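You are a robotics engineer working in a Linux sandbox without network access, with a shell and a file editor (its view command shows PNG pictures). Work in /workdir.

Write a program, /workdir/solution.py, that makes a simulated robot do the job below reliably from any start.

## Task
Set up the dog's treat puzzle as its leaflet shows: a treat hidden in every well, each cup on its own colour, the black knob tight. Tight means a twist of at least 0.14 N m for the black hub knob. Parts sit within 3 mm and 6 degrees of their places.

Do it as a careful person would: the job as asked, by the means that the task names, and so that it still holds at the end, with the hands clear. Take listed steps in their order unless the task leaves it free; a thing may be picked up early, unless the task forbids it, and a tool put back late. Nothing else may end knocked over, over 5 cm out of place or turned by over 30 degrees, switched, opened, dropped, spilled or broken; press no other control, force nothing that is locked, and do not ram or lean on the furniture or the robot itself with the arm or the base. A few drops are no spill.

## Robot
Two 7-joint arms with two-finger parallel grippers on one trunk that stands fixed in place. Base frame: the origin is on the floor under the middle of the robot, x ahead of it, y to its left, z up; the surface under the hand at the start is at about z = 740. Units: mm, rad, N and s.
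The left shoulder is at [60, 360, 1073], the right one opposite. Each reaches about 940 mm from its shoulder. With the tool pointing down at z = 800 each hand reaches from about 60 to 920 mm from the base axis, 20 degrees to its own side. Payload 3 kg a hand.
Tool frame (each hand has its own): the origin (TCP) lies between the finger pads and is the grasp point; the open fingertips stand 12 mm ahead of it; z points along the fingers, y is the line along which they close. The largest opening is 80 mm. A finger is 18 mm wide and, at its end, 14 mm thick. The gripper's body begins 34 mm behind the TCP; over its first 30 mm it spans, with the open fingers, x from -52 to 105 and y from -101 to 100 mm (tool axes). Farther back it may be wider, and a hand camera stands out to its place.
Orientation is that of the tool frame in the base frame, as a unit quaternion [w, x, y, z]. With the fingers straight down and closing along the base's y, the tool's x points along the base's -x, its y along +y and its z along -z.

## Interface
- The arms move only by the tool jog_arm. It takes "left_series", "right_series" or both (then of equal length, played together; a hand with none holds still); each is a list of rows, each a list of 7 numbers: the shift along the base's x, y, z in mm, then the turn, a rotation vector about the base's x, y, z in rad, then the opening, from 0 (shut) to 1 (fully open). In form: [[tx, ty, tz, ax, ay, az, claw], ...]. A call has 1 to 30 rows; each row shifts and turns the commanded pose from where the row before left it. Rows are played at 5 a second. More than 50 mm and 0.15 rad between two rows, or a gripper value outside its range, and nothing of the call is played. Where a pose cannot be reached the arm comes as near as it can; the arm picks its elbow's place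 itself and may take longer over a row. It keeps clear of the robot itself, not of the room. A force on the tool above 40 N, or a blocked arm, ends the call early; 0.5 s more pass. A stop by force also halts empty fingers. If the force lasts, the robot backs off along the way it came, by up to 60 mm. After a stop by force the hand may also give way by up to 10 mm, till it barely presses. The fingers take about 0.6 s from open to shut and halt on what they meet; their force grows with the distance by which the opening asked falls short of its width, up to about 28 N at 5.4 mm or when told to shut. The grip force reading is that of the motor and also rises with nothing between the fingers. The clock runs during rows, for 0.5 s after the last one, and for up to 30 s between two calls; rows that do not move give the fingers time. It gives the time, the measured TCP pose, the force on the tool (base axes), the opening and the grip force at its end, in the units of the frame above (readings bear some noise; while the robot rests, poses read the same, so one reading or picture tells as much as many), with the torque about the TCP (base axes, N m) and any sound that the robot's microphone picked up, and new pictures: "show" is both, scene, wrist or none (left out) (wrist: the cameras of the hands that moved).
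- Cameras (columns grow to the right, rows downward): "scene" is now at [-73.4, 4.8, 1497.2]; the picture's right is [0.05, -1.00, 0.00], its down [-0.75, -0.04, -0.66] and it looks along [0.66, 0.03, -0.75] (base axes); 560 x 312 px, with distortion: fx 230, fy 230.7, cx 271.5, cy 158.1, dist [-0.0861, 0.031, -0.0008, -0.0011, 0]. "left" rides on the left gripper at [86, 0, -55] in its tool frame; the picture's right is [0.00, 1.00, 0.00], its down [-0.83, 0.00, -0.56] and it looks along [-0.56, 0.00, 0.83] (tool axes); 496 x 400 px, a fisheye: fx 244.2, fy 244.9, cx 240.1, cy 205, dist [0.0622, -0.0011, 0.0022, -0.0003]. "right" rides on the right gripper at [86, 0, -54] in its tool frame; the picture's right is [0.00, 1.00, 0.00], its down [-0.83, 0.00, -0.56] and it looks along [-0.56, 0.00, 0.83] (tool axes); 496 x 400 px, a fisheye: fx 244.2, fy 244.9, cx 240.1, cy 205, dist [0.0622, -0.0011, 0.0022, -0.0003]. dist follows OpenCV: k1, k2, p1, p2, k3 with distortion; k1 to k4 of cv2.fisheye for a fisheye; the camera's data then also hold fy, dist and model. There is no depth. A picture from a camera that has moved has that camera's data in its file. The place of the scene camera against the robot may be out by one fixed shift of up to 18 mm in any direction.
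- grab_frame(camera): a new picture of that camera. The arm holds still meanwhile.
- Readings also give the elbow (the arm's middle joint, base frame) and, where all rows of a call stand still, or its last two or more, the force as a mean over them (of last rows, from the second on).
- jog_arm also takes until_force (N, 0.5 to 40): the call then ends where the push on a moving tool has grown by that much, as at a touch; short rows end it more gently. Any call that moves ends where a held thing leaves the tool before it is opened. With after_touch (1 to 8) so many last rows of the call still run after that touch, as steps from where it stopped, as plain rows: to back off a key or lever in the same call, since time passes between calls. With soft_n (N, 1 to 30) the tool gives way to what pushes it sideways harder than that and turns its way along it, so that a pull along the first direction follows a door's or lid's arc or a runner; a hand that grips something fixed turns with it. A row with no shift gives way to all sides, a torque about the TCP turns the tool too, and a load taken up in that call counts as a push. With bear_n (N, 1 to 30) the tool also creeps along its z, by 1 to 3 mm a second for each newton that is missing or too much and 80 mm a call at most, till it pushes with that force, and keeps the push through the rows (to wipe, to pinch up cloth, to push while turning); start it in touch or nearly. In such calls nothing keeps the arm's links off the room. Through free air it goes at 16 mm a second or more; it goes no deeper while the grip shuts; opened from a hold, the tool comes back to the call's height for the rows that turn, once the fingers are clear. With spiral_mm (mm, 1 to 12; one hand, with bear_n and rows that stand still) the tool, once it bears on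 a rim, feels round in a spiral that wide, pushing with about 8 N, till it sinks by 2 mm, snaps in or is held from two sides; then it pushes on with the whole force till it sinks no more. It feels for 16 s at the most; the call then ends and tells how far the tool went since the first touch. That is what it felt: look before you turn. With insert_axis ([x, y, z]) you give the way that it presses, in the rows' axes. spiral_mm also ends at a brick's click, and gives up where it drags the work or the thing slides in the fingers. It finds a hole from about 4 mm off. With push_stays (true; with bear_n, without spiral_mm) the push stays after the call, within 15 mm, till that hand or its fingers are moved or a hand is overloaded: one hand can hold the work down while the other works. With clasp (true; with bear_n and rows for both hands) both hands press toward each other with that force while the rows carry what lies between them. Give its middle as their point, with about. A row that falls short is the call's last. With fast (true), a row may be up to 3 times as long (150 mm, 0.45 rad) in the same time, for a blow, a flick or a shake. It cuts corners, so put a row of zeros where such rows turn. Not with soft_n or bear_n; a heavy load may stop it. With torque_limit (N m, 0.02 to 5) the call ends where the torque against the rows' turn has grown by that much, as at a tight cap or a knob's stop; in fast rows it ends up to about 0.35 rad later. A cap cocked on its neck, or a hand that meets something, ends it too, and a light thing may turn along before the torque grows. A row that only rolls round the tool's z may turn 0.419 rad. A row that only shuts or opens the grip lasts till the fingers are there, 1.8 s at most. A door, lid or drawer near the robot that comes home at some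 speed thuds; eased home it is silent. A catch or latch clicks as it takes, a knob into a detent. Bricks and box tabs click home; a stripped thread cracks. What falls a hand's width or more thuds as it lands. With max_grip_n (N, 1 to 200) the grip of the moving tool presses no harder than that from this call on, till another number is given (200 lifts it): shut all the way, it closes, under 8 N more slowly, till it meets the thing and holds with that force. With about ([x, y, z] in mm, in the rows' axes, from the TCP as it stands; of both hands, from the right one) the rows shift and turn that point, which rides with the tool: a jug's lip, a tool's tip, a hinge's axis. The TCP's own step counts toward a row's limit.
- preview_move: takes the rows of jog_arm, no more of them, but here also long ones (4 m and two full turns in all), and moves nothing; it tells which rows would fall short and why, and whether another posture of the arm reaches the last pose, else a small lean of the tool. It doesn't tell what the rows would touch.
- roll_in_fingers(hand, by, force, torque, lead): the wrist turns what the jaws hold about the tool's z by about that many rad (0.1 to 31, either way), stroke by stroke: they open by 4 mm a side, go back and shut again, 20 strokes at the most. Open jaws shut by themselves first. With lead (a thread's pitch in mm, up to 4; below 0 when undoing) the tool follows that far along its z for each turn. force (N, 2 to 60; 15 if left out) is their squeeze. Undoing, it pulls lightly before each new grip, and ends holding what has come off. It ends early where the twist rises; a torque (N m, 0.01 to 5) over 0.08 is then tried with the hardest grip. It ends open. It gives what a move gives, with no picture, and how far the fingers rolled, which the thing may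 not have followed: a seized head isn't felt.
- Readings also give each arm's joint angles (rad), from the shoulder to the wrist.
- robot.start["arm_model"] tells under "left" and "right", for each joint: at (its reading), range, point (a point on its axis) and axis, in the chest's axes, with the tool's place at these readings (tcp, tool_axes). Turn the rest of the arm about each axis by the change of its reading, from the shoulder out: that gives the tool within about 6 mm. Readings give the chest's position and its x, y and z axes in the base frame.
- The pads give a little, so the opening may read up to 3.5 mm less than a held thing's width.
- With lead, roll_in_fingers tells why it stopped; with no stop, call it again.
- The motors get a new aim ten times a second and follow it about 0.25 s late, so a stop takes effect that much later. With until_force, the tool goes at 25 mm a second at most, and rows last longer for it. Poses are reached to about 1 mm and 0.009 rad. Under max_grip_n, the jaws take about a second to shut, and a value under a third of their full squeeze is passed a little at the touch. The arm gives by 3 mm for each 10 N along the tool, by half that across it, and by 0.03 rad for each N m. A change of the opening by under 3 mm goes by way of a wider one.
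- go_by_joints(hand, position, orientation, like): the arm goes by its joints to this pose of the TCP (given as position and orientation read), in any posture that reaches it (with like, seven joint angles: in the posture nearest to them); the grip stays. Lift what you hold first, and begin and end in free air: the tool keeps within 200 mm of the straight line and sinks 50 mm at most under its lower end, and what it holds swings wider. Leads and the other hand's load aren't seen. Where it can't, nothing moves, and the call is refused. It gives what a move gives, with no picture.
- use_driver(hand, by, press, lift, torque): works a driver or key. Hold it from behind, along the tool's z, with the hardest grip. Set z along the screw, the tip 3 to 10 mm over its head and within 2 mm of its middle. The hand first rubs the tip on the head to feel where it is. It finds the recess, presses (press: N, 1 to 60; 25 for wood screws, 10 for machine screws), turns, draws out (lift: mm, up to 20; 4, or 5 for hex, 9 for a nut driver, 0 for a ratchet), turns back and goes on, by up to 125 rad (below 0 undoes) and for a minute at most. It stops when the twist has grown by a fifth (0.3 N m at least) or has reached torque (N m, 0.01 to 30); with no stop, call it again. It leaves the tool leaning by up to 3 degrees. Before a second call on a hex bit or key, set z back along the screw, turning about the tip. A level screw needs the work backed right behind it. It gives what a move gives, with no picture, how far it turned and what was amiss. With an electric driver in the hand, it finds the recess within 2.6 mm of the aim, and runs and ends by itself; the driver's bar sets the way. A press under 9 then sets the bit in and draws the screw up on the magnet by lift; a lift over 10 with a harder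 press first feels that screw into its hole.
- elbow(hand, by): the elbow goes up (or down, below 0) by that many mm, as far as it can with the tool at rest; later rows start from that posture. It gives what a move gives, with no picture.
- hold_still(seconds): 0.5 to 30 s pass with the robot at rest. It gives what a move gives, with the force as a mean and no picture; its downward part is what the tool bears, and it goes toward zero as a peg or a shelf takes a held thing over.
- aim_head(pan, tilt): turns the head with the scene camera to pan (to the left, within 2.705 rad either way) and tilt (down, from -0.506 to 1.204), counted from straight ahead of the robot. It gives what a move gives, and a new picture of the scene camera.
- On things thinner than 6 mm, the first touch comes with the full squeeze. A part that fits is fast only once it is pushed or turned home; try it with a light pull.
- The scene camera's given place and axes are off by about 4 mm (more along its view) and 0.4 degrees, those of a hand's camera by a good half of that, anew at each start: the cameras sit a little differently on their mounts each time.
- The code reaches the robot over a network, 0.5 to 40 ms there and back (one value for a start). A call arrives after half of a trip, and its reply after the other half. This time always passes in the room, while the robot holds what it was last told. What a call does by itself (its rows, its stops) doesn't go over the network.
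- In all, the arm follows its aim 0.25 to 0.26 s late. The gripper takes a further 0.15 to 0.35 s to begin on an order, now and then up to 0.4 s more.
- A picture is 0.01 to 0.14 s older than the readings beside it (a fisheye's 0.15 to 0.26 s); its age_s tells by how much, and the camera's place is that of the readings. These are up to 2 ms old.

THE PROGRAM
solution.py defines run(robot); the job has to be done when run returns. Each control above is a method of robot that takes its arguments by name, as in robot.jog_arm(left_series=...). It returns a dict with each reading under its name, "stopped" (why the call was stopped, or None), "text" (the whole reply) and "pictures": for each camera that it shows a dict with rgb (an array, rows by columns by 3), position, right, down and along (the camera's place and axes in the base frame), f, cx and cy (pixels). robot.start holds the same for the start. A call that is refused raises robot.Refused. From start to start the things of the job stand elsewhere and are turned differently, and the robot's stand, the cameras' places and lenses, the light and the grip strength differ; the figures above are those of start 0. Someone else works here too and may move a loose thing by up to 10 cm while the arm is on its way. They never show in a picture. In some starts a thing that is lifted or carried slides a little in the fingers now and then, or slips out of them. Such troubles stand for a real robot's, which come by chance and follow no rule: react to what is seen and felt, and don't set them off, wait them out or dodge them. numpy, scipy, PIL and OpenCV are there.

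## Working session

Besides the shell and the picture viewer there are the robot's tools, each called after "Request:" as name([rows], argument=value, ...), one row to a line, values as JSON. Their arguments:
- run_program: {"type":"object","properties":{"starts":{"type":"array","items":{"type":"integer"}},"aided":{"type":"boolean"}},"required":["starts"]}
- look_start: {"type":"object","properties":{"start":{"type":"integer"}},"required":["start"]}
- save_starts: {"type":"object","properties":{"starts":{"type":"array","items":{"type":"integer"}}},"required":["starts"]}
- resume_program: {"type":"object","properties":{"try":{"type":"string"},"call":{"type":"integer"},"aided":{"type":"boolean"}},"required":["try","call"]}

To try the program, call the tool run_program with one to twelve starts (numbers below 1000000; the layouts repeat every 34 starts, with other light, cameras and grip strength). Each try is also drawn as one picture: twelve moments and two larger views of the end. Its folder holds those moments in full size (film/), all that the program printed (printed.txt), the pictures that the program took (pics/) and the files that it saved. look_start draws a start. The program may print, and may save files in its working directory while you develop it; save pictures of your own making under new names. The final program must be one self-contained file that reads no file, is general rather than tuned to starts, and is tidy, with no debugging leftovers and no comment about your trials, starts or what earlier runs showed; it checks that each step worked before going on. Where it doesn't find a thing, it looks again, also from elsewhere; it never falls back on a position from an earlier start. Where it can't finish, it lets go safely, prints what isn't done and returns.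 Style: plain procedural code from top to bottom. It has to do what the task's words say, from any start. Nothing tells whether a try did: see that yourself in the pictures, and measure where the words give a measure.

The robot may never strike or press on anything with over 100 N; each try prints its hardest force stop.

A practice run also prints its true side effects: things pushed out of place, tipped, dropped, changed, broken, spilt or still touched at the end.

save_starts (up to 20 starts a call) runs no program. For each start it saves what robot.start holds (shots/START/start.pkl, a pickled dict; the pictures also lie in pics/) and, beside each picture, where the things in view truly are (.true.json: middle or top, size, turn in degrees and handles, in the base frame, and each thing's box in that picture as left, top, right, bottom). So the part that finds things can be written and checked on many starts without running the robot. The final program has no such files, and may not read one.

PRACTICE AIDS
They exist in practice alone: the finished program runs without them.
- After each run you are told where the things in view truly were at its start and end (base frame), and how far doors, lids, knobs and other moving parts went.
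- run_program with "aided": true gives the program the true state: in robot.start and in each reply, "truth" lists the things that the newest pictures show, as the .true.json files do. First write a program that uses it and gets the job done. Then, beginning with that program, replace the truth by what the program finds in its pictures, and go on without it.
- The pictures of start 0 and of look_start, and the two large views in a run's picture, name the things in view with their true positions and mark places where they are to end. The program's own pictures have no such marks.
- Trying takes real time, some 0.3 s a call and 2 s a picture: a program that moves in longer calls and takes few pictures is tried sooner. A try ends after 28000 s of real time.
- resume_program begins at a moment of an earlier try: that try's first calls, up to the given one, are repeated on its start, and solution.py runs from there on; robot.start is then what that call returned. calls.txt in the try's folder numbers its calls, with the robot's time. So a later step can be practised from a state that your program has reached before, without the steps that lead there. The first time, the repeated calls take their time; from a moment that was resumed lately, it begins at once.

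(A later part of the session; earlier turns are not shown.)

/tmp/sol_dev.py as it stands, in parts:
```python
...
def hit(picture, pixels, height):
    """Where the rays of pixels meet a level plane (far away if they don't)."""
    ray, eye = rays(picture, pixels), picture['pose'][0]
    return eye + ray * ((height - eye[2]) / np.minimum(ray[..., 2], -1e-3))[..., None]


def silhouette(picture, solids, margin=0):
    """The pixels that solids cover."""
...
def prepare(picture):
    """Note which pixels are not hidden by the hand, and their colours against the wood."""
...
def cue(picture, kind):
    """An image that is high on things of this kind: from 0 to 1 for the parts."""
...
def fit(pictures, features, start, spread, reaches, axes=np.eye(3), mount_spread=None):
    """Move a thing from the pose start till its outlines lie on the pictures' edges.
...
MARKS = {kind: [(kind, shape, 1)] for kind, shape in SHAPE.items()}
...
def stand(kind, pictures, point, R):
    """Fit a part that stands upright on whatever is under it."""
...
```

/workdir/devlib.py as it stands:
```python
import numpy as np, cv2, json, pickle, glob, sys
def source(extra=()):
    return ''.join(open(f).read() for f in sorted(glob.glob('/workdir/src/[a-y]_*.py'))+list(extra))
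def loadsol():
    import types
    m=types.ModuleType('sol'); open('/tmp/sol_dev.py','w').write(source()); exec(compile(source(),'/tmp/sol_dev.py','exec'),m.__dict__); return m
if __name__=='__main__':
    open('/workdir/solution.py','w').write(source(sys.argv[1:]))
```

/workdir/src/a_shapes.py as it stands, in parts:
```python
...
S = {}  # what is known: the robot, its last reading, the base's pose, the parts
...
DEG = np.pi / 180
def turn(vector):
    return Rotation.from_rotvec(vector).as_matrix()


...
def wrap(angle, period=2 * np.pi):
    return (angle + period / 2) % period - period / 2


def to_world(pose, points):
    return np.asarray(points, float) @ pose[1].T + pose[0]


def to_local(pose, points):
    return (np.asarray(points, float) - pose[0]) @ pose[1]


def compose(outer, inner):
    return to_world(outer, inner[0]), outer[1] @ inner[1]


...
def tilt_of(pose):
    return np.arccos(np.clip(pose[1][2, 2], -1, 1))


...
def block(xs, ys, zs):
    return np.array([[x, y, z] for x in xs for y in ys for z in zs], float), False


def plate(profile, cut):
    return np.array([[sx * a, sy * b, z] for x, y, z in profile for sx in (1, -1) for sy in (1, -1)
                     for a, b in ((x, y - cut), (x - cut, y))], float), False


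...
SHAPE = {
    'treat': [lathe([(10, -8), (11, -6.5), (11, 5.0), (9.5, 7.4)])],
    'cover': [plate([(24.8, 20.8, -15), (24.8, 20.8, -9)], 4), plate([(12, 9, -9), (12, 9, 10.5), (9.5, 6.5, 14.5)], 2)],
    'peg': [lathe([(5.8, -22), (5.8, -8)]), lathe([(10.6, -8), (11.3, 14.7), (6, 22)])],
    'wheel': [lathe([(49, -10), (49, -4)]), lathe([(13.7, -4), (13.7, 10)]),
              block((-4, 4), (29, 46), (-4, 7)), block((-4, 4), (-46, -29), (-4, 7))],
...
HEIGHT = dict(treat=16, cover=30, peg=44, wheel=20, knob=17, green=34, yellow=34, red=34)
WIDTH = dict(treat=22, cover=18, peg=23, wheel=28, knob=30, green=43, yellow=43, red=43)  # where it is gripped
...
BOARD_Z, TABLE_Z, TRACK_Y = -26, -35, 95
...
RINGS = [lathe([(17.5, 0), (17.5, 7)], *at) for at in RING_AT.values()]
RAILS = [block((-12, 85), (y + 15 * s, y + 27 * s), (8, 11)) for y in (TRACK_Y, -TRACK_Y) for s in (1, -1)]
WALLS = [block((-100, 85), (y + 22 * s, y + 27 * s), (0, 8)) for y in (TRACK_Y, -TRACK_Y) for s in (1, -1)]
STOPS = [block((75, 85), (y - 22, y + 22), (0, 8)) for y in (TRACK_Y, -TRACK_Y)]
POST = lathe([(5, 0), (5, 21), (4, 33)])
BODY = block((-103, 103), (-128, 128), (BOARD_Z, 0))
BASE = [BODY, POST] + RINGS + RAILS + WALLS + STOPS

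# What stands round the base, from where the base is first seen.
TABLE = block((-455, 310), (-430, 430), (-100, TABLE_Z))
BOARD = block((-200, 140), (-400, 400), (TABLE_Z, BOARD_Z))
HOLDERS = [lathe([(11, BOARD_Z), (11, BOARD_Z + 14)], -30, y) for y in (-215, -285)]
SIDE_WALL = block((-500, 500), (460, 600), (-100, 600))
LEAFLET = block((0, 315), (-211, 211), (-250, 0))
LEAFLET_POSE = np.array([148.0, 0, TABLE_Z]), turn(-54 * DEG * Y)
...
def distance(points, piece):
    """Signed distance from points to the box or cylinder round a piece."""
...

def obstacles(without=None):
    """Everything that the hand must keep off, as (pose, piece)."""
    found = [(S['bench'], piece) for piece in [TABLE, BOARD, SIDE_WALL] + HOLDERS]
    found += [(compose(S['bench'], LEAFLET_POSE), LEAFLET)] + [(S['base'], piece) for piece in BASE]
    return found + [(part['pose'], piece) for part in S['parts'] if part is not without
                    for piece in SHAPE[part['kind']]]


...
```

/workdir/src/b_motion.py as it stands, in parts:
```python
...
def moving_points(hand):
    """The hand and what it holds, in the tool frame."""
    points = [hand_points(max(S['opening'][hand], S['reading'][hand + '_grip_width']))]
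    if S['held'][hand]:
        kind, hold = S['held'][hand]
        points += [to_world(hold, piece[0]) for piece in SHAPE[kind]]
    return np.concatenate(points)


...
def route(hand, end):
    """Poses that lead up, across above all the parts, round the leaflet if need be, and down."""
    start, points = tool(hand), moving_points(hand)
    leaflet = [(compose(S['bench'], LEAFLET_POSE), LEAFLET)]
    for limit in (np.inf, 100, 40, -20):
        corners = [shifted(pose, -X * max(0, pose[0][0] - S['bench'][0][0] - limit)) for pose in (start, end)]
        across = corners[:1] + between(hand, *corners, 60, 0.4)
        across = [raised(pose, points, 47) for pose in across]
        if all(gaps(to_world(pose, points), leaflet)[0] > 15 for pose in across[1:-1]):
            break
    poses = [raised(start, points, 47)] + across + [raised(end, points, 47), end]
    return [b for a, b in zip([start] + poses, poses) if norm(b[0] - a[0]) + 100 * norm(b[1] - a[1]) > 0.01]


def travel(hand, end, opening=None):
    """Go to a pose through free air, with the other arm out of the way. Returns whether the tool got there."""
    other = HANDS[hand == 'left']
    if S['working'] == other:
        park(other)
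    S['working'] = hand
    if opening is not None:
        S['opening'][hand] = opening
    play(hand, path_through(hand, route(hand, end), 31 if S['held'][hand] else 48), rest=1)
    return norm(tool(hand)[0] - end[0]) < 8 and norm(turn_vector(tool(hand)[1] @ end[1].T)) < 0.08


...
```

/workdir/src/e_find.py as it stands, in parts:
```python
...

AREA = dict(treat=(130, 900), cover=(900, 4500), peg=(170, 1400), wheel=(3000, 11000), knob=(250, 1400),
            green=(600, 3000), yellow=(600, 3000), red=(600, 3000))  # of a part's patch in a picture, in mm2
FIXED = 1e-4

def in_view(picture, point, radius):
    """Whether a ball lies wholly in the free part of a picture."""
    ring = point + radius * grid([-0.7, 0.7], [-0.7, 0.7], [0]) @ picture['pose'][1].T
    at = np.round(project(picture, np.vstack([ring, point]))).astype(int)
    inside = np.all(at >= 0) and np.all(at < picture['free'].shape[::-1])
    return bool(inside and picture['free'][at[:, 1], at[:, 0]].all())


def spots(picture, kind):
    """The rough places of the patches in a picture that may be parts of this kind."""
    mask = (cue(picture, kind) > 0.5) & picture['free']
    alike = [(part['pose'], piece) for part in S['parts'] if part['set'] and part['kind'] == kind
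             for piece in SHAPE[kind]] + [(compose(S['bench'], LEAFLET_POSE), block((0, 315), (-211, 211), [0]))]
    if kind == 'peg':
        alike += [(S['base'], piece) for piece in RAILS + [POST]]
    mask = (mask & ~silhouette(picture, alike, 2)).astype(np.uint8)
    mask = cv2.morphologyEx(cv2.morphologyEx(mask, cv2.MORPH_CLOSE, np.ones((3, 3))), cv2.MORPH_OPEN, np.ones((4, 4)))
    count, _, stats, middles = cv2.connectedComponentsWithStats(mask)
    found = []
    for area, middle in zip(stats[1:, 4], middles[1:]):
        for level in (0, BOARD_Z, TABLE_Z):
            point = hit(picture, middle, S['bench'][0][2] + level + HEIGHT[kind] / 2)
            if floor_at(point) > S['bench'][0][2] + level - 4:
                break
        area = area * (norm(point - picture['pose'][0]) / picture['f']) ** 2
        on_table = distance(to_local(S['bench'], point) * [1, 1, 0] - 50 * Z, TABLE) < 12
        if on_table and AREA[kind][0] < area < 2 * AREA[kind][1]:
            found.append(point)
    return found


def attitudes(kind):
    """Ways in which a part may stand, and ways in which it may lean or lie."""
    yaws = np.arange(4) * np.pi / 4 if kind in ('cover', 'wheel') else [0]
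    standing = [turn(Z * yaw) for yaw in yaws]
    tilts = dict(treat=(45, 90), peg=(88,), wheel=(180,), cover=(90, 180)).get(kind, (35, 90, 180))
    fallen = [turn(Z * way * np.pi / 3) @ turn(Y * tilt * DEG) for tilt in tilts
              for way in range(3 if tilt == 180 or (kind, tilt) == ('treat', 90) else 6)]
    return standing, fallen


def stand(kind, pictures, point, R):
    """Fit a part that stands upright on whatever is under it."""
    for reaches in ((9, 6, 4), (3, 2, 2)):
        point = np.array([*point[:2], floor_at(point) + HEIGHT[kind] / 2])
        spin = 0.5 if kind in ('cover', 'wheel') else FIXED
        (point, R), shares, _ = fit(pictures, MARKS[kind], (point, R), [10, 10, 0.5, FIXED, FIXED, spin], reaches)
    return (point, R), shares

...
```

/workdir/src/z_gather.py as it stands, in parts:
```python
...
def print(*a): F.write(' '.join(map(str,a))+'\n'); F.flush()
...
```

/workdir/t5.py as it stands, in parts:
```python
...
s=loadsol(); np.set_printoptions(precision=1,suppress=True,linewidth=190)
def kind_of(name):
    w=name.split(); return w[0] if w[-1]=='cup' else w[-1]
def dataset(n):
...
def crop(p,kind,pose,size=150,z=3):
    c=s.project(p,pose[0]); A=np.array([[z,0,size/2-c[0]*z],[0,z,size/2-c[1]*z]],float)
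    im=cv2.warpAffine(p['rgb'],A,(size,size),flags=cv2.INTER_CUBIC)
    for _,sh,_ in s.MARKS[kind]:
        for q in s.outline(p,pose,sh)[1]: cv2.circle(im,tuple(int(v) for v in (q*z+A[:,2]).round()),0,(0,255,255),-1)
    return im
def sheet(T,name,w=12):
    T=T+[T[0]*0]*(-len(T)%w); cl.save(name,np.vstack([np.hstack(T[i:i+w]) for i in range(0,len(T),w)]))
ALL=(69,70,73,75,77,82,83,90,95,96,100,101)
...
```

View /workdir/view/a.png

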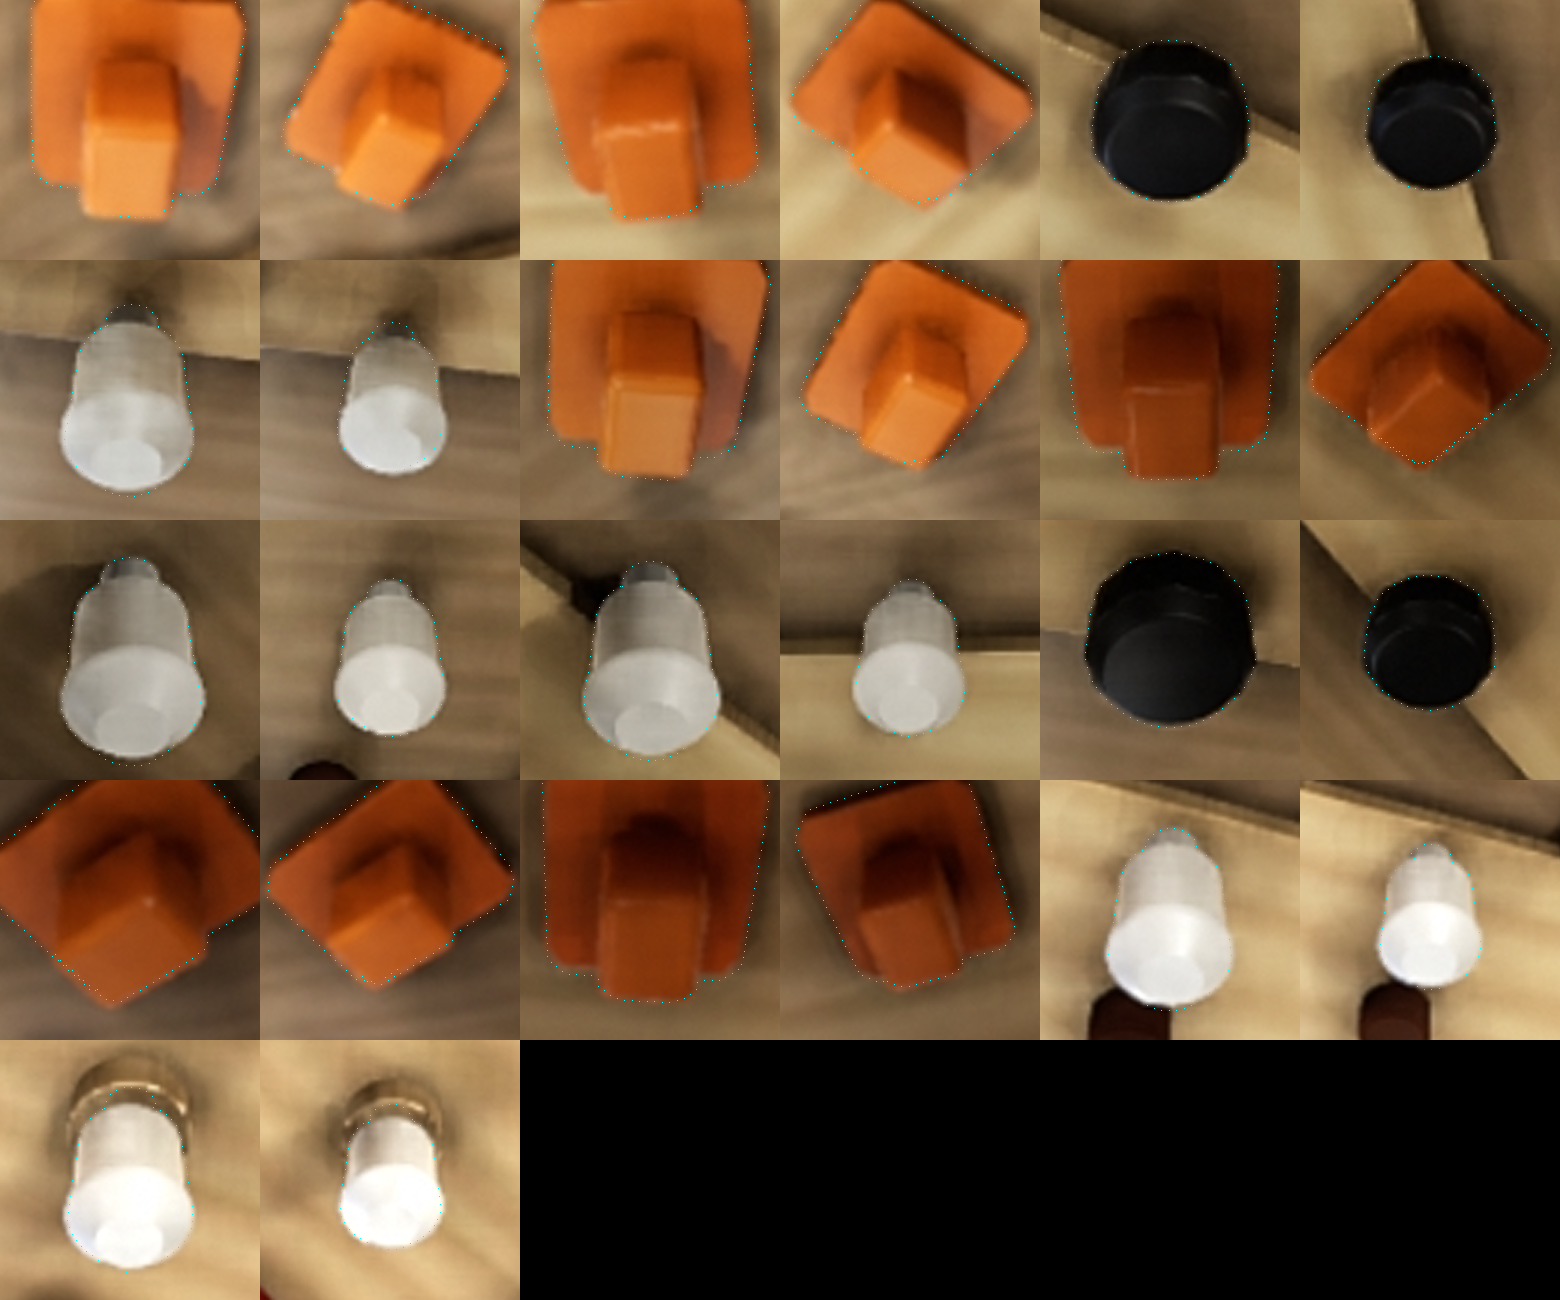

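```bash
cd /workdir; cat > t9.py <<'E'
from t5 import *
np.set_printoptions(precision=2)
EX=[]
for n in ALL:
    L,M=dataset(n); G={}
    for p in L:
        if p['tag']=='close' and kind_of(p['extra']['name'])=='cover': G.setdefault(id(p['extra']),[]).append(p)
    for P in G.values():
        t=P[0]['extra']; k=kind_of(t['name'])
        t=min([u for u in P[-1]['truth'] if u['name']==t['name']] or [t],key=lambda u:np.linalg.norm(np.subtract(u['centre'],t['centre']))); c=np.array(t['centre'],float)
        if t['tilt']>1: continue
        s.S['bench']=s.S['base']=M[P[0]['hand']][0]
        for p in P: s.prepare(p)
        EX.append((k,P,c,t['yaw'],s.S['base']))
print(len(EX))
def shape(v): return [s.plate([(v[0],v[1],-15),(v[0],v[1],v[2])],v[3]),s.plate([(v[4],v[5],-9),(v[4],v[5],v[6]-1.5),(v[4]-v[8],v[5]-v[8],v[6])],v[7])]
def score(v):
    Q=[]
    for i,(k,P,c,yaw,B) in enumerate(EX):
        pose,q,_=s.fit(P,[(k,shape(v),1)],PO[i],[10,10,.5,1e-4,1e-4,.5],(2,2)); Q.append(q.mean())
    return np.mean(Q)
PO=[]
for k,P,c,yaw,B in EX:
    s.S['bench']=s.S['base']=B; PO.append(s.stand(k,P,c,s.turn(s.Z*(yaw+90)*s.DEG))[0])
v=np.array([24.8,20.8,-9,4,12,9,14.5,2,1.]); best=score(v); print(best)
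for st in (1,.5,.3):
    for j in range(len(v)):
        for d in (st,-st):
            while True:
                w=v.copy(); w[j]+=d; q=score(w)
                if q>best: best,v=q,w
                else: break
    print(best,v,flush=True)
E
time python3 t9.py
```

```text
16
0.7565282710124733
0.7584037935954009 [24.8 20.8 -9.   4.  12.   9.  14.5  2.   2. ]
0.763098845106693 [24.8 20.8 -9.5  4.  11.5  9.  14.5  2.   2. ]
0.7637685963925391 [24.8 20.8 -9.5  4.  11.5  8.7 14.8  2.   2. ]
real	0m40.818s
user	0m40.405s
sys	0m0.556s
```

```bash
cd /workdir; ls runs/011_start70 runs/011_start70/pics | head -30; head -12 runs/011_start70/calls.txt | cut -c1-250; du -sh runs data; df -h . | tail -1; cat old/x5.py old/x6.py old/xbase.py
```

```text
runs/011_start70:
calls.txt
film
film.png
log.pkl
log.txt
pics
printed.txt
solution.py

runs/011_start70/pics:
000_left.json
000_left.png
000_right.json
000_right.png
000_scene.json
000_scene.png
004_left.json
004_left.png
008_left.json
008_left.png
011_left.json
011_left.png
015_left.json
015_left.png
018_left.json
018_left.png
022_left.json
022_left.png
026_left.json
1 2.4 s jog_arm
2 2.5 s preview_move
3 4.8 s jog_arm
4 4.8 s grab_frame
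5 4.9 s preview_move
6 7.4 s jog_arm
7 7.4 s grab_frame
8 7.5 s preview_move
9 10.6 s jog_arm
10 10.7 s grab_frame
11 10.7 s preview_move
12 13.3 s jog_arm
560M	runs
333M	data
/dev/vda        252G  2.5G   79G   4% /
def P(tag,h): print('  ',tag,brief(h),extra_text())
def cover_in(h,y,dy=0):
    p=B+[-45,y+dy,26]; R=ori(0)
    move(h,[p[0],p[1],865],R,quiet=True); move(h,p+[0,0,11],R,tol=.6); truth('cover',p)
    jog(h,[0,0,-16],step=2,until_force=3); P('down',h)
    jog(h,[0,0,.6]); P('ease',h)
    for k in range(4):
        r=jog(h,[26,0,0],step=5,until_force=8); P('slide',h)
        if r['stopped']: break
    truth('cover',p); grip(h,30); jog(h,[0,0,70],extra=1); truth('cover',B+[50,y,0])
def peg_in(h,y,R,d=(0,0)):
    p=B+[12+d[0],y+d[1],32]
    move(h,[p[0],p[1],870],R,quiet=True); move(h,p+[0,0,4],R,tol=.6); truth('peg',p)
    jog(h,[0,0,-24],step=2,until_force=5); P('down',h)
    if pose(h)[0][2]>p[2]-10:
        jog(h,extra=3,bear_n=10,spiral_mm=4); P('spiral',h)
    jog(h,[0,0,-6],step=1,until_force=10); P('push',h)
    grip(h,34); jog(h,[0,0,70],extra=1); truth('peg',p)
def run(robot):
    begin(robot); S['right']=34/80
    h='left'
    fetch(h,'cover',[585,397],11,40,ori(0)); cover_in(h,95)
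    fetch(h,'cover',[384,255],11,40,ori(-110)); cover_in(h,-95,1.5)
    move('left',[450,350,1000],ori(),quiet=True)
    h='right'
    fetch(h,'peg',[498,-183],14,36,ori(90)); peg_in(h,-95,ori(0),(2.5,0))
    fetch(h,'peg',[484,-139],14,36,ori(0)); move(h,[500,50,870],quiet=True); move(h,[500,50,790],tol=1); jog(h,[0,0,-10],step=1.5,until_force=2); P('set',h)
    grip(h,40); jog(h,[0,0,70]); truth('peg',np.array([500,50]))
    move('right',[450,-300,1000],ori(),quiet=True)
    h='left'
    fetch(h,'peg',[500,50],14,36,ori(0)); peg_in(h,95,ori(0))
    fetch(h,'wheel',[710,352],10,44,ori(-45))
    p=B+[0,0,20]; move(h,[p[0],p[1],865],quiet=True); move(h,p+[0,0,37],ori(-45),tol=.6); truth('wheel',p)
    jog(h,[0,0,-42],step=2,until_force=5); P('down',h)
    if pose(h)[0][2]>p[2]+3:
        jog(h,extra=3,bear_n=10,spiral_mm=4); P('spiral',h)
        jog(h,[0,0,-30],step=2,until_force=5); P('down',h)
    grip(h,40); jog(h,[0,0,70],extra=1); truth('wheel',p)
    move('left',[450,350,1000],ori(),quiet=True)
def P(tag,h): print('  ',tag,brief(h),extra_text())
def held(h): return S['r'][h+'_grip_width']>5
def bring(h,name,xy,dz,w,Rf,p,R):
    for k in range(3):
        S['eye']=h
        move(h,[xy[0],xy[1],870],ori(),g=w/80,quiet=True,extra=1); t=truth(name,np.array(xy)); xy=t['centre'][:2]
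        t=fetch(h,name,xy,dz,w,Rf(t))
        move(h,[p[0],p[1],865],R,quiet=True); move(h,p,R,tol=.6)
        if held(h):
            t=truth(name,p); return np.array(t['centre'])-pose(h)[0]
        print('LOST'); xy=(np.array(xy)*2+p[:2])/3
    raise SystemExit
def runA(robot):
    move('right',[450,-300,1000],quiet=True)
    h='left'
    bring(h,'wheel',[710,352],10,44,lambda t:ori(t['yaw']+45),B+[0,0,57],ori(-45))
    jog(h,[0,0,-42],step=2,until_force=5); P('down',h)
    grip(h,40); jog(h,[0,0,70],extra=1); truth('wheel',B)
    move('left',[450,350,1000],ori(),quiet=True)
    h='right'
    o=bring(h,'knob',[416,-25],7,46,lambda t:ori(0),B+[0,0,58],ori(60)); print(o)
    jog(h,[0,0,-25],step=1.5,until_force=4); P('down',h); truth('knob',B)
    for k in range(3):
        jog(h,rv=[0,0,-.8],n=4,bear_n=5,torque_limit=.1); P('turn',h)
    truth('knob',B)
    for k in range(3):
        r=note(robot.roll_in_fingers(hand=h,by=9,force=20,torque=.2,lead=1.5)); P('roll',h); truth('knob',B); truth('wheel',B)
        if k==0: print({k:v for k,v in r.items() if not k.startswith(('left','text','pic','truth'))})
    S[h]=.55; jog(h,[0,0,60],extra=1); truth('knob',B)
    o=bring(h,'yellow',[720,-178],14,62,lambda t:ori(90),B+[-70,-34,44],ori(90))
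    jog(h,[0,0,-18],step=2,until_force=5); P('down',h); grip(h,56); jog(h,[0,0,60],extra=1); truth('yellow',B)
    view(h,[690,102,920],ori())
def runB(robot):
    h='right'
    move('left',[450,400,1000],quiet=True)
    for R in (ori(0,-60),ori(0,-75),ori(0,40),ori(0,0,35)):
        move(h,[400,-200,860],R,quiet=True); z=800 if R.apply([1,0,0])[2]>0 else 830
        move(h,[400,-200,z],R,quiet=True); jog(h,[0,0,745-z],step=5,until_force=3); P('touch',h); jog(h,[0,0,60])
    move('right',[450,-300,1000],ori(),quiet=True)
    h='left'
    o=bring(h,'cover',[585,397],11,40,lambda t:ori((t['yaw']+90+90)%180-90),B+[-45,95+1.5,38],ori(0))
    jog(h,[0,0,-16],step=2,until_force=3); P('down',h)
    jog(h,[0,0,.6]); P('ease',h)
    for k in range(2):
        r=jog(h,[52,0,0],step=5,until_force=3); P('slide',h)
        if r['stopped']: break
    truth('cover',B+[50,95,0]); grip(h,30); jog(h,[0,0,70],extra=1); truth('cover',B+[50,95,0]); truth('base',B)
    move('left',[450,350,1000],ori(),quiet=True)
    h='right'
    o=bring(h,'peg',[484,-139],14,36,lambda t:ori(0),B+[12+2,-95,40],ori(0))
    jog(h,[0,0,-24],step=2,until_force=4); P('down',h)
    if pose(h)[0][2]>B[2]+26:
        jog(h,extra=3,bear_n=6,spiral_mm=4); P('spiral',h)
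    grip(h,34); jog(h,[0,0,70],extra=1); truth('peg',B); truth('base',B)
def run(robot):
    begin(robot)
    (runA if robot.start['left_position'][0]>500 else runB)(robot)
import numpy as np, cv2, pickle
from scipy.spatial.transform import Rotation as Rot
DOWN=Rot.from_quat([0,1,0,0])
S={}
def note(r):
    S['r']=r; return r
def pose(h):
    r=S['r']; q=r[h+'_orientation']
    return np.array(r[h+'_position'],float),Rot.from_quat([q[1],q[2],q[3],q[0]])
def ori(yaw=0,pitch=0,roll=0):
    return Rot.from_euler('z',yaw,degrees=True)*Rot.from_euler('y',-pitch,degrees=True)*Rot.from_euler('x',roll,degrees=True)*DOWN
def brief(h):
    r=S['r']; p,R=pose(h)
    return f"t={r['time']} p={r[h+'_position']} rv={np.round((R*DOWN.inv()).as_rotvec(degrees=True),1)} F={r[h+'_ft_force']} Tz={r[h+'_wrist_torque'][2]} w={r[h+'_grip_width']}"
def extra_text():
    known=('time','left_','right_','chest','head','left j','right j')
    return ' / '.join(l for l in S['r']['text'].split('\n') if not l.startswith(known)).replace('the force on the tool changed by as much as was asked; the commanded pose now lies on the row\'s line, as far along as the tool got','TOUCH')
def jog(h,d=(0,0,0),rv=(0,0,0),g=None,step=45,extra=0,rstep=.14,n=None,**kw):
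    if g is not None: S[h]=g
    g=S[h]; d=np.array(d,float); rv=np.array(rv,float)
    n=n or max(1,int(np.ceil(max(np.linalg.norm(d)/step,np.linalg.norm(rv)/rstep))))
    rows=[[*(d/n),*(rv/n),g]]*n+[[0,0,0,0,0,0,g]]*extra
    rows=[[float(v) for v in r] for r in rows]
    for i in range(0,len(rows),30):
        r=note(S['robot'].jog_arm(**{h+'_series':rows[i:i+30]},**kw))
        if r['stopped']: break
    return r
def move(h,p=None,R=None,g=None,tol=None,quiet=False,**kw):
    p0,R0=pose(h)
    p=p0 if p is None else np.array(p,float); R=R0 if R is None else R
    r=jog(h,p-p0,(R*R0.inv()).as_rotvec(),g,**kw); errs=[]
    if tol:
        for _ in range(8):
            p0,R0=pose(h); e=p-p0; errs.append(round(float(np.linalg.norm(e)),1))
            if np.linalg.norm(e)<tol: break
            r=jog(h,e*.8,(R*R0.inv()).as_rotvec()*.6)
    if not quiet: print(h[0],'->',np.round(p,1),errs,brief(h),extra_text())
    return r
def snap(h):
    r=S['robot'].grab_frame(camera=h); return r['pictures'][h]
def view(h,p,R):
    move(h,p,R,extra=2,quiet=True); return snap(h)
def begin(robot):
    S['robot']=robot; note(robot.start); S['left']=S['right']=1.0
```

```bash
cd /workdir; rm -f runs/01[01]*/log.pkl; python3 - <<'E'
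a=open('src/a_shapes.py').read()
a=a.replace("""    'cover': [plate([(24.8, 20.8, -15), (24.8, 20.8, -9)], 4), plate([(12, 9, -9), (12, 9, 10.5), (9.5, 6.5, 14.5)], 2)],""",
"""    'cover': [plate([(24.8, 20.8, -15), (24.8, 20.8, -9.3)], 4),
              plate([(11.7, 8.8, -9), (11.7, 8.8, 13.2), (9.7, 6.8, 14.7)], 2)],""")
a=a.replace("""BASE = [BODY, POST] + RINGS + RAILS + WALLS + STOPS
""","""TUNNELS = [block((-12, 85), (y - 27, y + 27), (0, 11)) for y in (TRACK_Y, -TRACK_Y)]  # no room for fingers in there
""").replace("""STOPS = [block((75, 85), (y - 22, y + 22), (0, 8)) for y in (TRACK_Y, -TRACK_Y)]
""","")
i=a.index("def obstacles(")
a=a[:i]+'''def corners_of(kind, pose):
    return to_world(pose, np.concatenate([piece[0] for piece in SHAPE[kind]]))


def solids_of(parts):
    return [(part['pose'], piece) for part in parts for piece in SHAPE[part['kind']]]


def leaflet():
    return [(compose(S['bench'], LEAFLET_POSE), LEAFLET)]


def ground():
    """What a part can rest on, as solids: pairs of a pose and a piece."""
    return ([(S['bench'], piece) for piece in [TABLE, BOARD] + HOLDERS]
            + [(S['base'], piece) for piece in [BODY, POST] + RINGS + WALLS + TUNNELS])


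def obstacles():
    return ground() + leaflet() + [(S['bench'], SIDE_WALL)] + solids_of(S['parts'])


def gaps(points, solids):
    """The gap from a cloud of points to each solid (for solids far away, a lower bound)."""
    middle = (points.min(0) + points.max(0)) / 2
    radius = norm(points - middle, axis=1).max()
    found = []
    for pose, piece in solids:
        bound = distance(to_local(pose, middle), piece) - radius
        found.append(bound if bound > 25 else distance(to_local(pose, points), piece).min())
    return np.array(found)


def floor_at(points):
    """The height of the deck, the board or the table under points."""
    height = S['bench'][0][2] + TABLE_Z
    for pose, piece in ((S['bench'], BOARD), (S['base'], BODY)):
        low, high = piece[0].min(0), piece[0].max(0)
        at = to_local(pose, points)[..., :2]
        height = np.where(np.all((at > low[:2]) & (at < high[:2]), axis=-1), pose[0][2] + high[2], height)
    return height
'''
open('src/a_shapes.py','w').write(a)

b=open('src/b_motion.py').read()
b=b.replace("""        kind, hold = S['held'][hand]
        points += [to_world(hold, piece[0]) for piece in SHAPE[kind]]
""","""        points.append(corners_of(*S['held'][hand]))
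""").replace("""    leaflet = [(compose(S['bench'], LEAFLET_POSE), LEAFLET)]
""","").replace("leaflet)[0] > 15","leaflet())[0] > 15").replace("else 48), rest=1)","else 48), rest=3)")
open('src/b_motion.py','w').write(b)

e=open('src/e_find.py').read()
i=e.index("def spots(")
e=e[:i]+'''def spots(picture, kind):
    """The rough places of the patches in a picture that may be loose parts of this kind."""
    alike = solids_of([part for part in S['parts'] if part['set'] and part['kind'] == kind])
    alike += [(leaflet()[0][0], block((0, 315), (-211, 211), [0]))]
    if kind == 'peg':
        alike += [(S['base'], piece) for piece in RAILS + [POST]]
    mask = ((cue(picture, kind) > 0.5) & picture['free'] & ~silhouette(picture, alike, 2)).astype(np.uint8)
    mask = cv2.morphologyEx(cv2.morphologyEx(mask, cv2.MORPH_CLOSE, np.ones((3, 3))), cv2.MORPH_OPEN, np.ones((4, 4)))
    _, _, stats, middles = cv2.connectedComponentsWithStats(mask)
    found = []
    for area, middle in zip(stats[1:, 4], middles[1:]):
        for level in (0, BOARD_Z, TABLE_Z):
            point = hit(picture, middle, S['bench'][0][2] + level + HEIGHT[kind] / 2)
            if floor_at(point) > S['bench'][0][2] + level - 4:
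                break
        area = area * (norm(point - picture['pose'][0]) / picture['f']) ** 2
        on_table = distance(to_local(S['bench'], point) * [1, 1, 0] - 50 * Z, TABLE) < 12
        if on_table and AREA[kind][0] < area < AREA[kind][1]:
            found.append(point)
    return found


def attitudes(kind):
    """Ways in which a part may stand, and ways in which it may lean or lie."""
    standing = [turn(Z * yaw * DEG) for yaw in ((0, 45, 90, 135) if kind in ORIENTED else (0,))]
    tilts = dict(treat=(45, 90), peg=(88,), wheel=(180,), cover=(110, 180)).get(kind, (35, 90, 180))
    fallen = [turn(Z * way * np.pi / 3) @ turn(Y * tilt * DEG) for tilt in tilts
              for way in range(3 if tilt == 180 or (kind, tilt) == ('treat', 90) else 6)]
    return standing, fallen


def stand(kind, pictures, point, R):
    """Fit a part that stands upright on whatever is under it."""
    spin = 0.5 if kind in ORIENTED else FIXED
    for reaches in ((9, 6, 4), (3, 2, 2)):
        point = np.array([*point[:2], floor_at(point) + HEIGHT[kind] / 2])
        (point, R), shares, _ = fit(pictures, MARKS[kind], (point, R), [10, 10, 0.5, FIXED, FIXED, spin], reaches)
    return (point, R), shares


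def doubt(kind, pose):
    """How unlikely it is that a part rests like this."""
    points, tilt = corners_of(kind, pose), tilt_of(pose) / DEG
    level = np.ptp(floor_at(pose[0] + 1.2 * (points - pose[0]))) == 0
    leaning = abs(wrap(tilt, 90)) > 9
    return (0.03 + 0.02 * max(0, abs(gaps(points, ground()).min()) - 1.5) + 0.1 * (level and leaning)
            + 0.07 * (tilt < 7) + 0.08 * (tilt > 120 and kind != 'treat'))


def tidied(kind, pose):
    """A round part's pose with its y level; a treat with its top up or, if it lies, away from the board."""
    if kind in ORIENTED:
        return pose
    up = pose[1][:, 2]
    if kind == 'treat':
        up = up * np.sign(up[2] if abs(up[2]) > 0.25 else up @ X * (pose[0] - S['bench'][0]) @ X + 1e-9)
    way = np.arctan2(up[1], up[0]) if up[2] < 0.999 else 0
    return pose[0], turn(Z * way) @ turn(Y * np.arccos(np.clip(up[2], -1, 1)))


def measure(kind, pictures, point):
    """The pose of a part near a point, and for each picture the share of its outline that fits."""
    standing, fallen = attitudes(kind)
    pose, shares = max((stand(kind, pictures, point, R) for R in standing), key=lambda found: found[1].mean())
    if shares.mean() < (0.9 if len(pictures) > 1 else 0.7):
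        def merit(found):
            return found[1].mean() - doubt(kind, found[0])

        free = [10, 10, 10 if len(pictures) > 1 else 3] + [0.4] * 3
        starts = [pose] + [(point, R) for R in standing + fallen]
        tries = sorted((fit(pictures, MARKS[kind], start, free, (9, 6, 4, 3)) for start in starts), key=merit)
        best = max((fit(pictures, MARKS[kind], found[0], free, (3, 2, 2)) for found in tries[-3:]), key=merit)
        if merit(best) > shares.mean():
            pose, shares = best[:2]
    return tidied(kind, pose), shares


def crossing(pictures, points):
    """The point nearest to the lines from each picture's camera through its point."""
    A, b = 0.01 * np.eye(3), 0.01 * np.mean(points, 0)
    for picture, point in zip(pictures, points):
        ray = (point - picture['pose'][0]) / norm(point - picture['pose'][0])
        across = np.eye(3) - np.outer(ray, ray)
        A, b = A + across, b + across @ point
    return np.linalg.solve(A, b)


def find_parts(pictures, middle, radius, kinds=SHAPE):
    """The loose parts that the pictures show within radius of middle."""
    parts = []
    for kind in kinds:
        seen = [(k, point) for k, picture in enumerate(pictures) for point in spots(picture, kind)
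                if norm((point - middle)[:2]) < radius and in_view(picture, point, WIDTH[kind] / 2)]
        while seen:
            group = {}
            for k, point in sorted(seen, key=lambda entry: norm(entry[1] - seen[0][1])):
                if k not in group and norm(point - seen[0][1]) < 8 + 0.7 * WIDTH[kind]:
                    group[k] = point
            seen = [(k, point) for k, point in seen if group.get(k) is not point]
            point = crossing([pictures[k] for k in group], list(group.values()))
            views = [picture for k, picture in enumerate(pictures) if k in group or in_view(picture, point, WIDTH[kind])]
            views = sorted(views, key=lambda picture: norm(picture['pose'][0] - point))[:3]
            pose, shares = measure(kind, views, point)
            if shares.mean() > 0.45:
                parts.append(dict(kind=kind, pose=pose, share=shares.mean(), views=views, set=False))
    parts.sort(key=lambda part: -part['share'] - 0.1 * len(part['views']))
    return [part for k, part in enumerate(parts) if all(norm(part['pose'][0] - p['pose'][0]) > 16 for p in parts[:k])]
'''
e=e.replace("""AREA = dict(treat=(130, 900), cover=(900, 4500), peg=(170, 1400), wheel=(3000, 11000), knob=(250, 1400),
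            green=(600, 3000), yellow=(600, 3000), red=(600, 3000))  # of a part's patch in a picture, in mm2
""","""AREA = dict(treat=(130, 1800), cover=(900, 9000), peg=(170, 2800), wheel=(3000, 22000), knob=(250, 2800),
            green=(600, 6000), yellow=(600, 6000), red=(600, 6000))  # of a part's patch in a picture, in mm2
ORIENTED = 'cover', 'wheel'
""")
open('src/e_find.py','w').write(e)
E
cat > t10.py <<'E'
from t5 import *
import multiprocessing as mp
def one(n):
    t0=time.time(); out=[]; bad=[]
    L,M=dataset(n); s.S['bench']=s.S['base']=M['left'][0]
    P=[p for p in L if p['tag']=='survey']
    for p in P: s.prepare(p)
    F=[]; T=[]
    for h in s.HANDS:
        Q=[p for p in P if p['hand']==h]; F+=s.find_parts(Q,s.S['base'][0],1e3)
        for p in Q:
            for t in p['truth']:
                if kind_of(t['name']) in s.SHAPE and not any(u['name']==t['name'] and np.linalg.norm(np.subtract(u['centre'],t['centre']))<3 for u in T): T.append(t)
    for t in T:
        k=kind_of(t['name']); c=np.array(t['centre']); G=[f for f in F if f['kind']==k and np.linalg.norm(f['pose'][0]-c)<15]
        if not G: out.append(f"MISS {k} {c-s.S['base'][0]} t{t['tilt']}"); bad+=[crop(p,k,(c,np.eye(3)),160,2) for p in P if s.in_view(p,c,10)][:2]; continue
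        f=max(G,key=lambda f:f['share']+.1*len(f['views'])); e=f['pose'][0]-c; tl=np.degrees(s.tilt_of(f['pose']))
        for g in G: g['ok']=1
        if np.linalg.norm(e)>4 or abs(tl-t['tilt'])>15: out.append(f"off {k} {e} t{t['tilt']}/{tl:.0f} q{f['share']:.2f} v{len(f['views'])}")
    for f in F:
        if 'ok' not in f: out.append(f"FALSE {f['kind']} {f['pose'][0]-s.S['base'][0]} q{f['share']:.2f} v{len(f['views'])}"); bad+=[crop(p,f['kind'],f['pose'],160,2) for p in f['views'][:1]]
    return n,len(T),round(time.time()-t0),out,bad
B=[]
with mp.Pool(2) as pool:
    for n,k,t,out,bad in pool.imap(one,ALL): print(n,k,t,*out,sep=' | '); B+=bad
if B: sheet(B,'view/a.png',10)
E
export OMP_NUM_THREADS=1 OPENBLAS_NUM_THREADS=1; time python3 t10.py
```

```text
69 | 16 | 26 | off treat [ 1.7  0.4 -3.1] t90/0 q0.85 v2 | off yellow [-4.2  5.  -0.1] t0/0 q0.90 v2 | MISS peg [ 128.1 -268.6   -3.9] t0 | off peg [1.3 0.5 3.5] t87/70 q0.48 v2 | FALSE knob [ 48.5 116.  -26.1] q0.60 v3 | FALSE peg [ 150.5 -352.2  -27. ] q0.68 v2 | FALSE peg [ 138.8 -282.3  -11.6] q0.55 v2
70 | 16 | 22 | MISS peg [ 124.  -414.8  -14. ] t0 | off cover [-2.6 -4.9  1. ] t0/0 q0.97 v1 | FALSE knob [ 78.3 114.8 -29.3] q0.68 v3 | FALSE knob [-70.7 -30.4   8.5] q0.60 v2
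73 | 16 | 26 | off treat [ 2.3  0.6 -2.3] t90/0 q0.77 v2 | FALSE knob [ 22.8 117.7 -21.7] q0.53 v3 | FALSE knob [ 46.  -97.8  13.9] q0.54 v2
75 | 16 | 39 | off treat [ 1.5 -3.9 -4.2] t32/0 q0.81 v2 | off yellow [-4.3  1.6 -0.2] t0/0 q0.72 v2 | FALSE knob [ 76.1 116.2 -30.4] q0.65 v3 | FALSE knob [246.5 432.8 -26.8] q0.76 v1 | FALSE treat [137.7 297.5 -20.8] q0.59 v2 | FALSE treat [150.4 269.  -27. ] q0.48 v2
77 | 16 | 35 | off treat [ 1.7  1.2 -2.3] t90/0 q0.80 v2 | off red [ 1.2 -1.3 -4. ] t18/22 q0.86 v2 | FALSE peg [ -20.7 -297.5   -5.2] q0.87 v1 | FALSE knob [-45.5 124.4 -29.3] q0.64 v3 | FALSE knob [ 67.7 120.4 -16. ] q0.66 v2 | FALSE treat [-205.8  164.4  -25.5] q0.63 v2 | FALSE knob [-70.6 -30.7   8.5] q0.52 v3 | FALSE knob [-68.5 -35.8   8.4] q0.56 v2 | FALSE knob [ 51.9 -93.4   8.5] q0.48 v2
82 | 16 | 32 | off green [ 3.9 -2.1 -2. ] t20/20 q0.81 v2 | off peg [-2.   8.1  6.4] t87/97 q0.56 v2 | FALSE peg [ -83.8 -125.7  -17.1] q0.47 v3 | FALSE treat [-203.7  230.8  -27.3] q0.55 v1
83 | 16 | 30 | off green [ 1.8 -0.1 -4.5] t17/18 q0.86 v3 | FALSE knob [ 86.8 117.  -24.7] q0.60 v3
90 | 16 | 34 | off green [-1.7  3.9 -0.2] t0/0 q0.90 v2 | FALSE knob [ 48.7 118.6 -20.7] q0.65 v3
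95 | 16 | 33 | off treat [ 1.5 -1.1 -3. ] t90/0 q0.82 v2 | off peg [ 2.4 -4.1  0.1] t0/0 q0.65 v2 | FALSE knob [ 66.4 115.5 -27.6] q0.71 v3 | FALSE treat [-88.3 293.2 -18. ] q0.76 v1 | FALSE treat [-58.8 278.1 -18. ] q0.53 v2 | FALSE knob [ 51.1 -94.5   8.5] q0.46 v1
96 | 16 | 32 | off yellow [-8.4  1.8 -1.9] t16/150 q0.85 v3 | off cover [ 2.6  0.1 -4. ] t11/0 q0.83 v2 | FALSE knob [ 66.6 117.7 -22.2] q0.66 v3 | FALSE knob [ 48.3 -96.3  16.3] q0.53 v2
100 | 16 | 37 | off treat [ 1.5 -0.1 -5.1] t90/0 q0.84 v2 | off yellow [-3.6  1.5 -1.3] t0/8 q0.89 v2 | off peg [  9.  -11.4  -2.2] t0/0 q0.54 v2 | FALSE knob [ 69.8 117.5 -21.7] q0.70 v3 | FALSE knob [ 50.3 -93.3   8.5] q0.45 v2
101 | 16 | 29 | FALSE peg [ 187.3 -428.5  -14.1] q0.80 v1 | FALSE knob [ 38.1 119.2 -18.2] q0.47 v3 | FALSE knob [-69.9 -37.4   8.4] q0.67 v2 | FALSE treat [-204.7  152.7  -27.1] q0.57 v2 | FALSE knob [ 50.4 -94.    8.5] q0.46 v1
real	3m14.310s
user	5m38.488s
sys	0m1.627s
```

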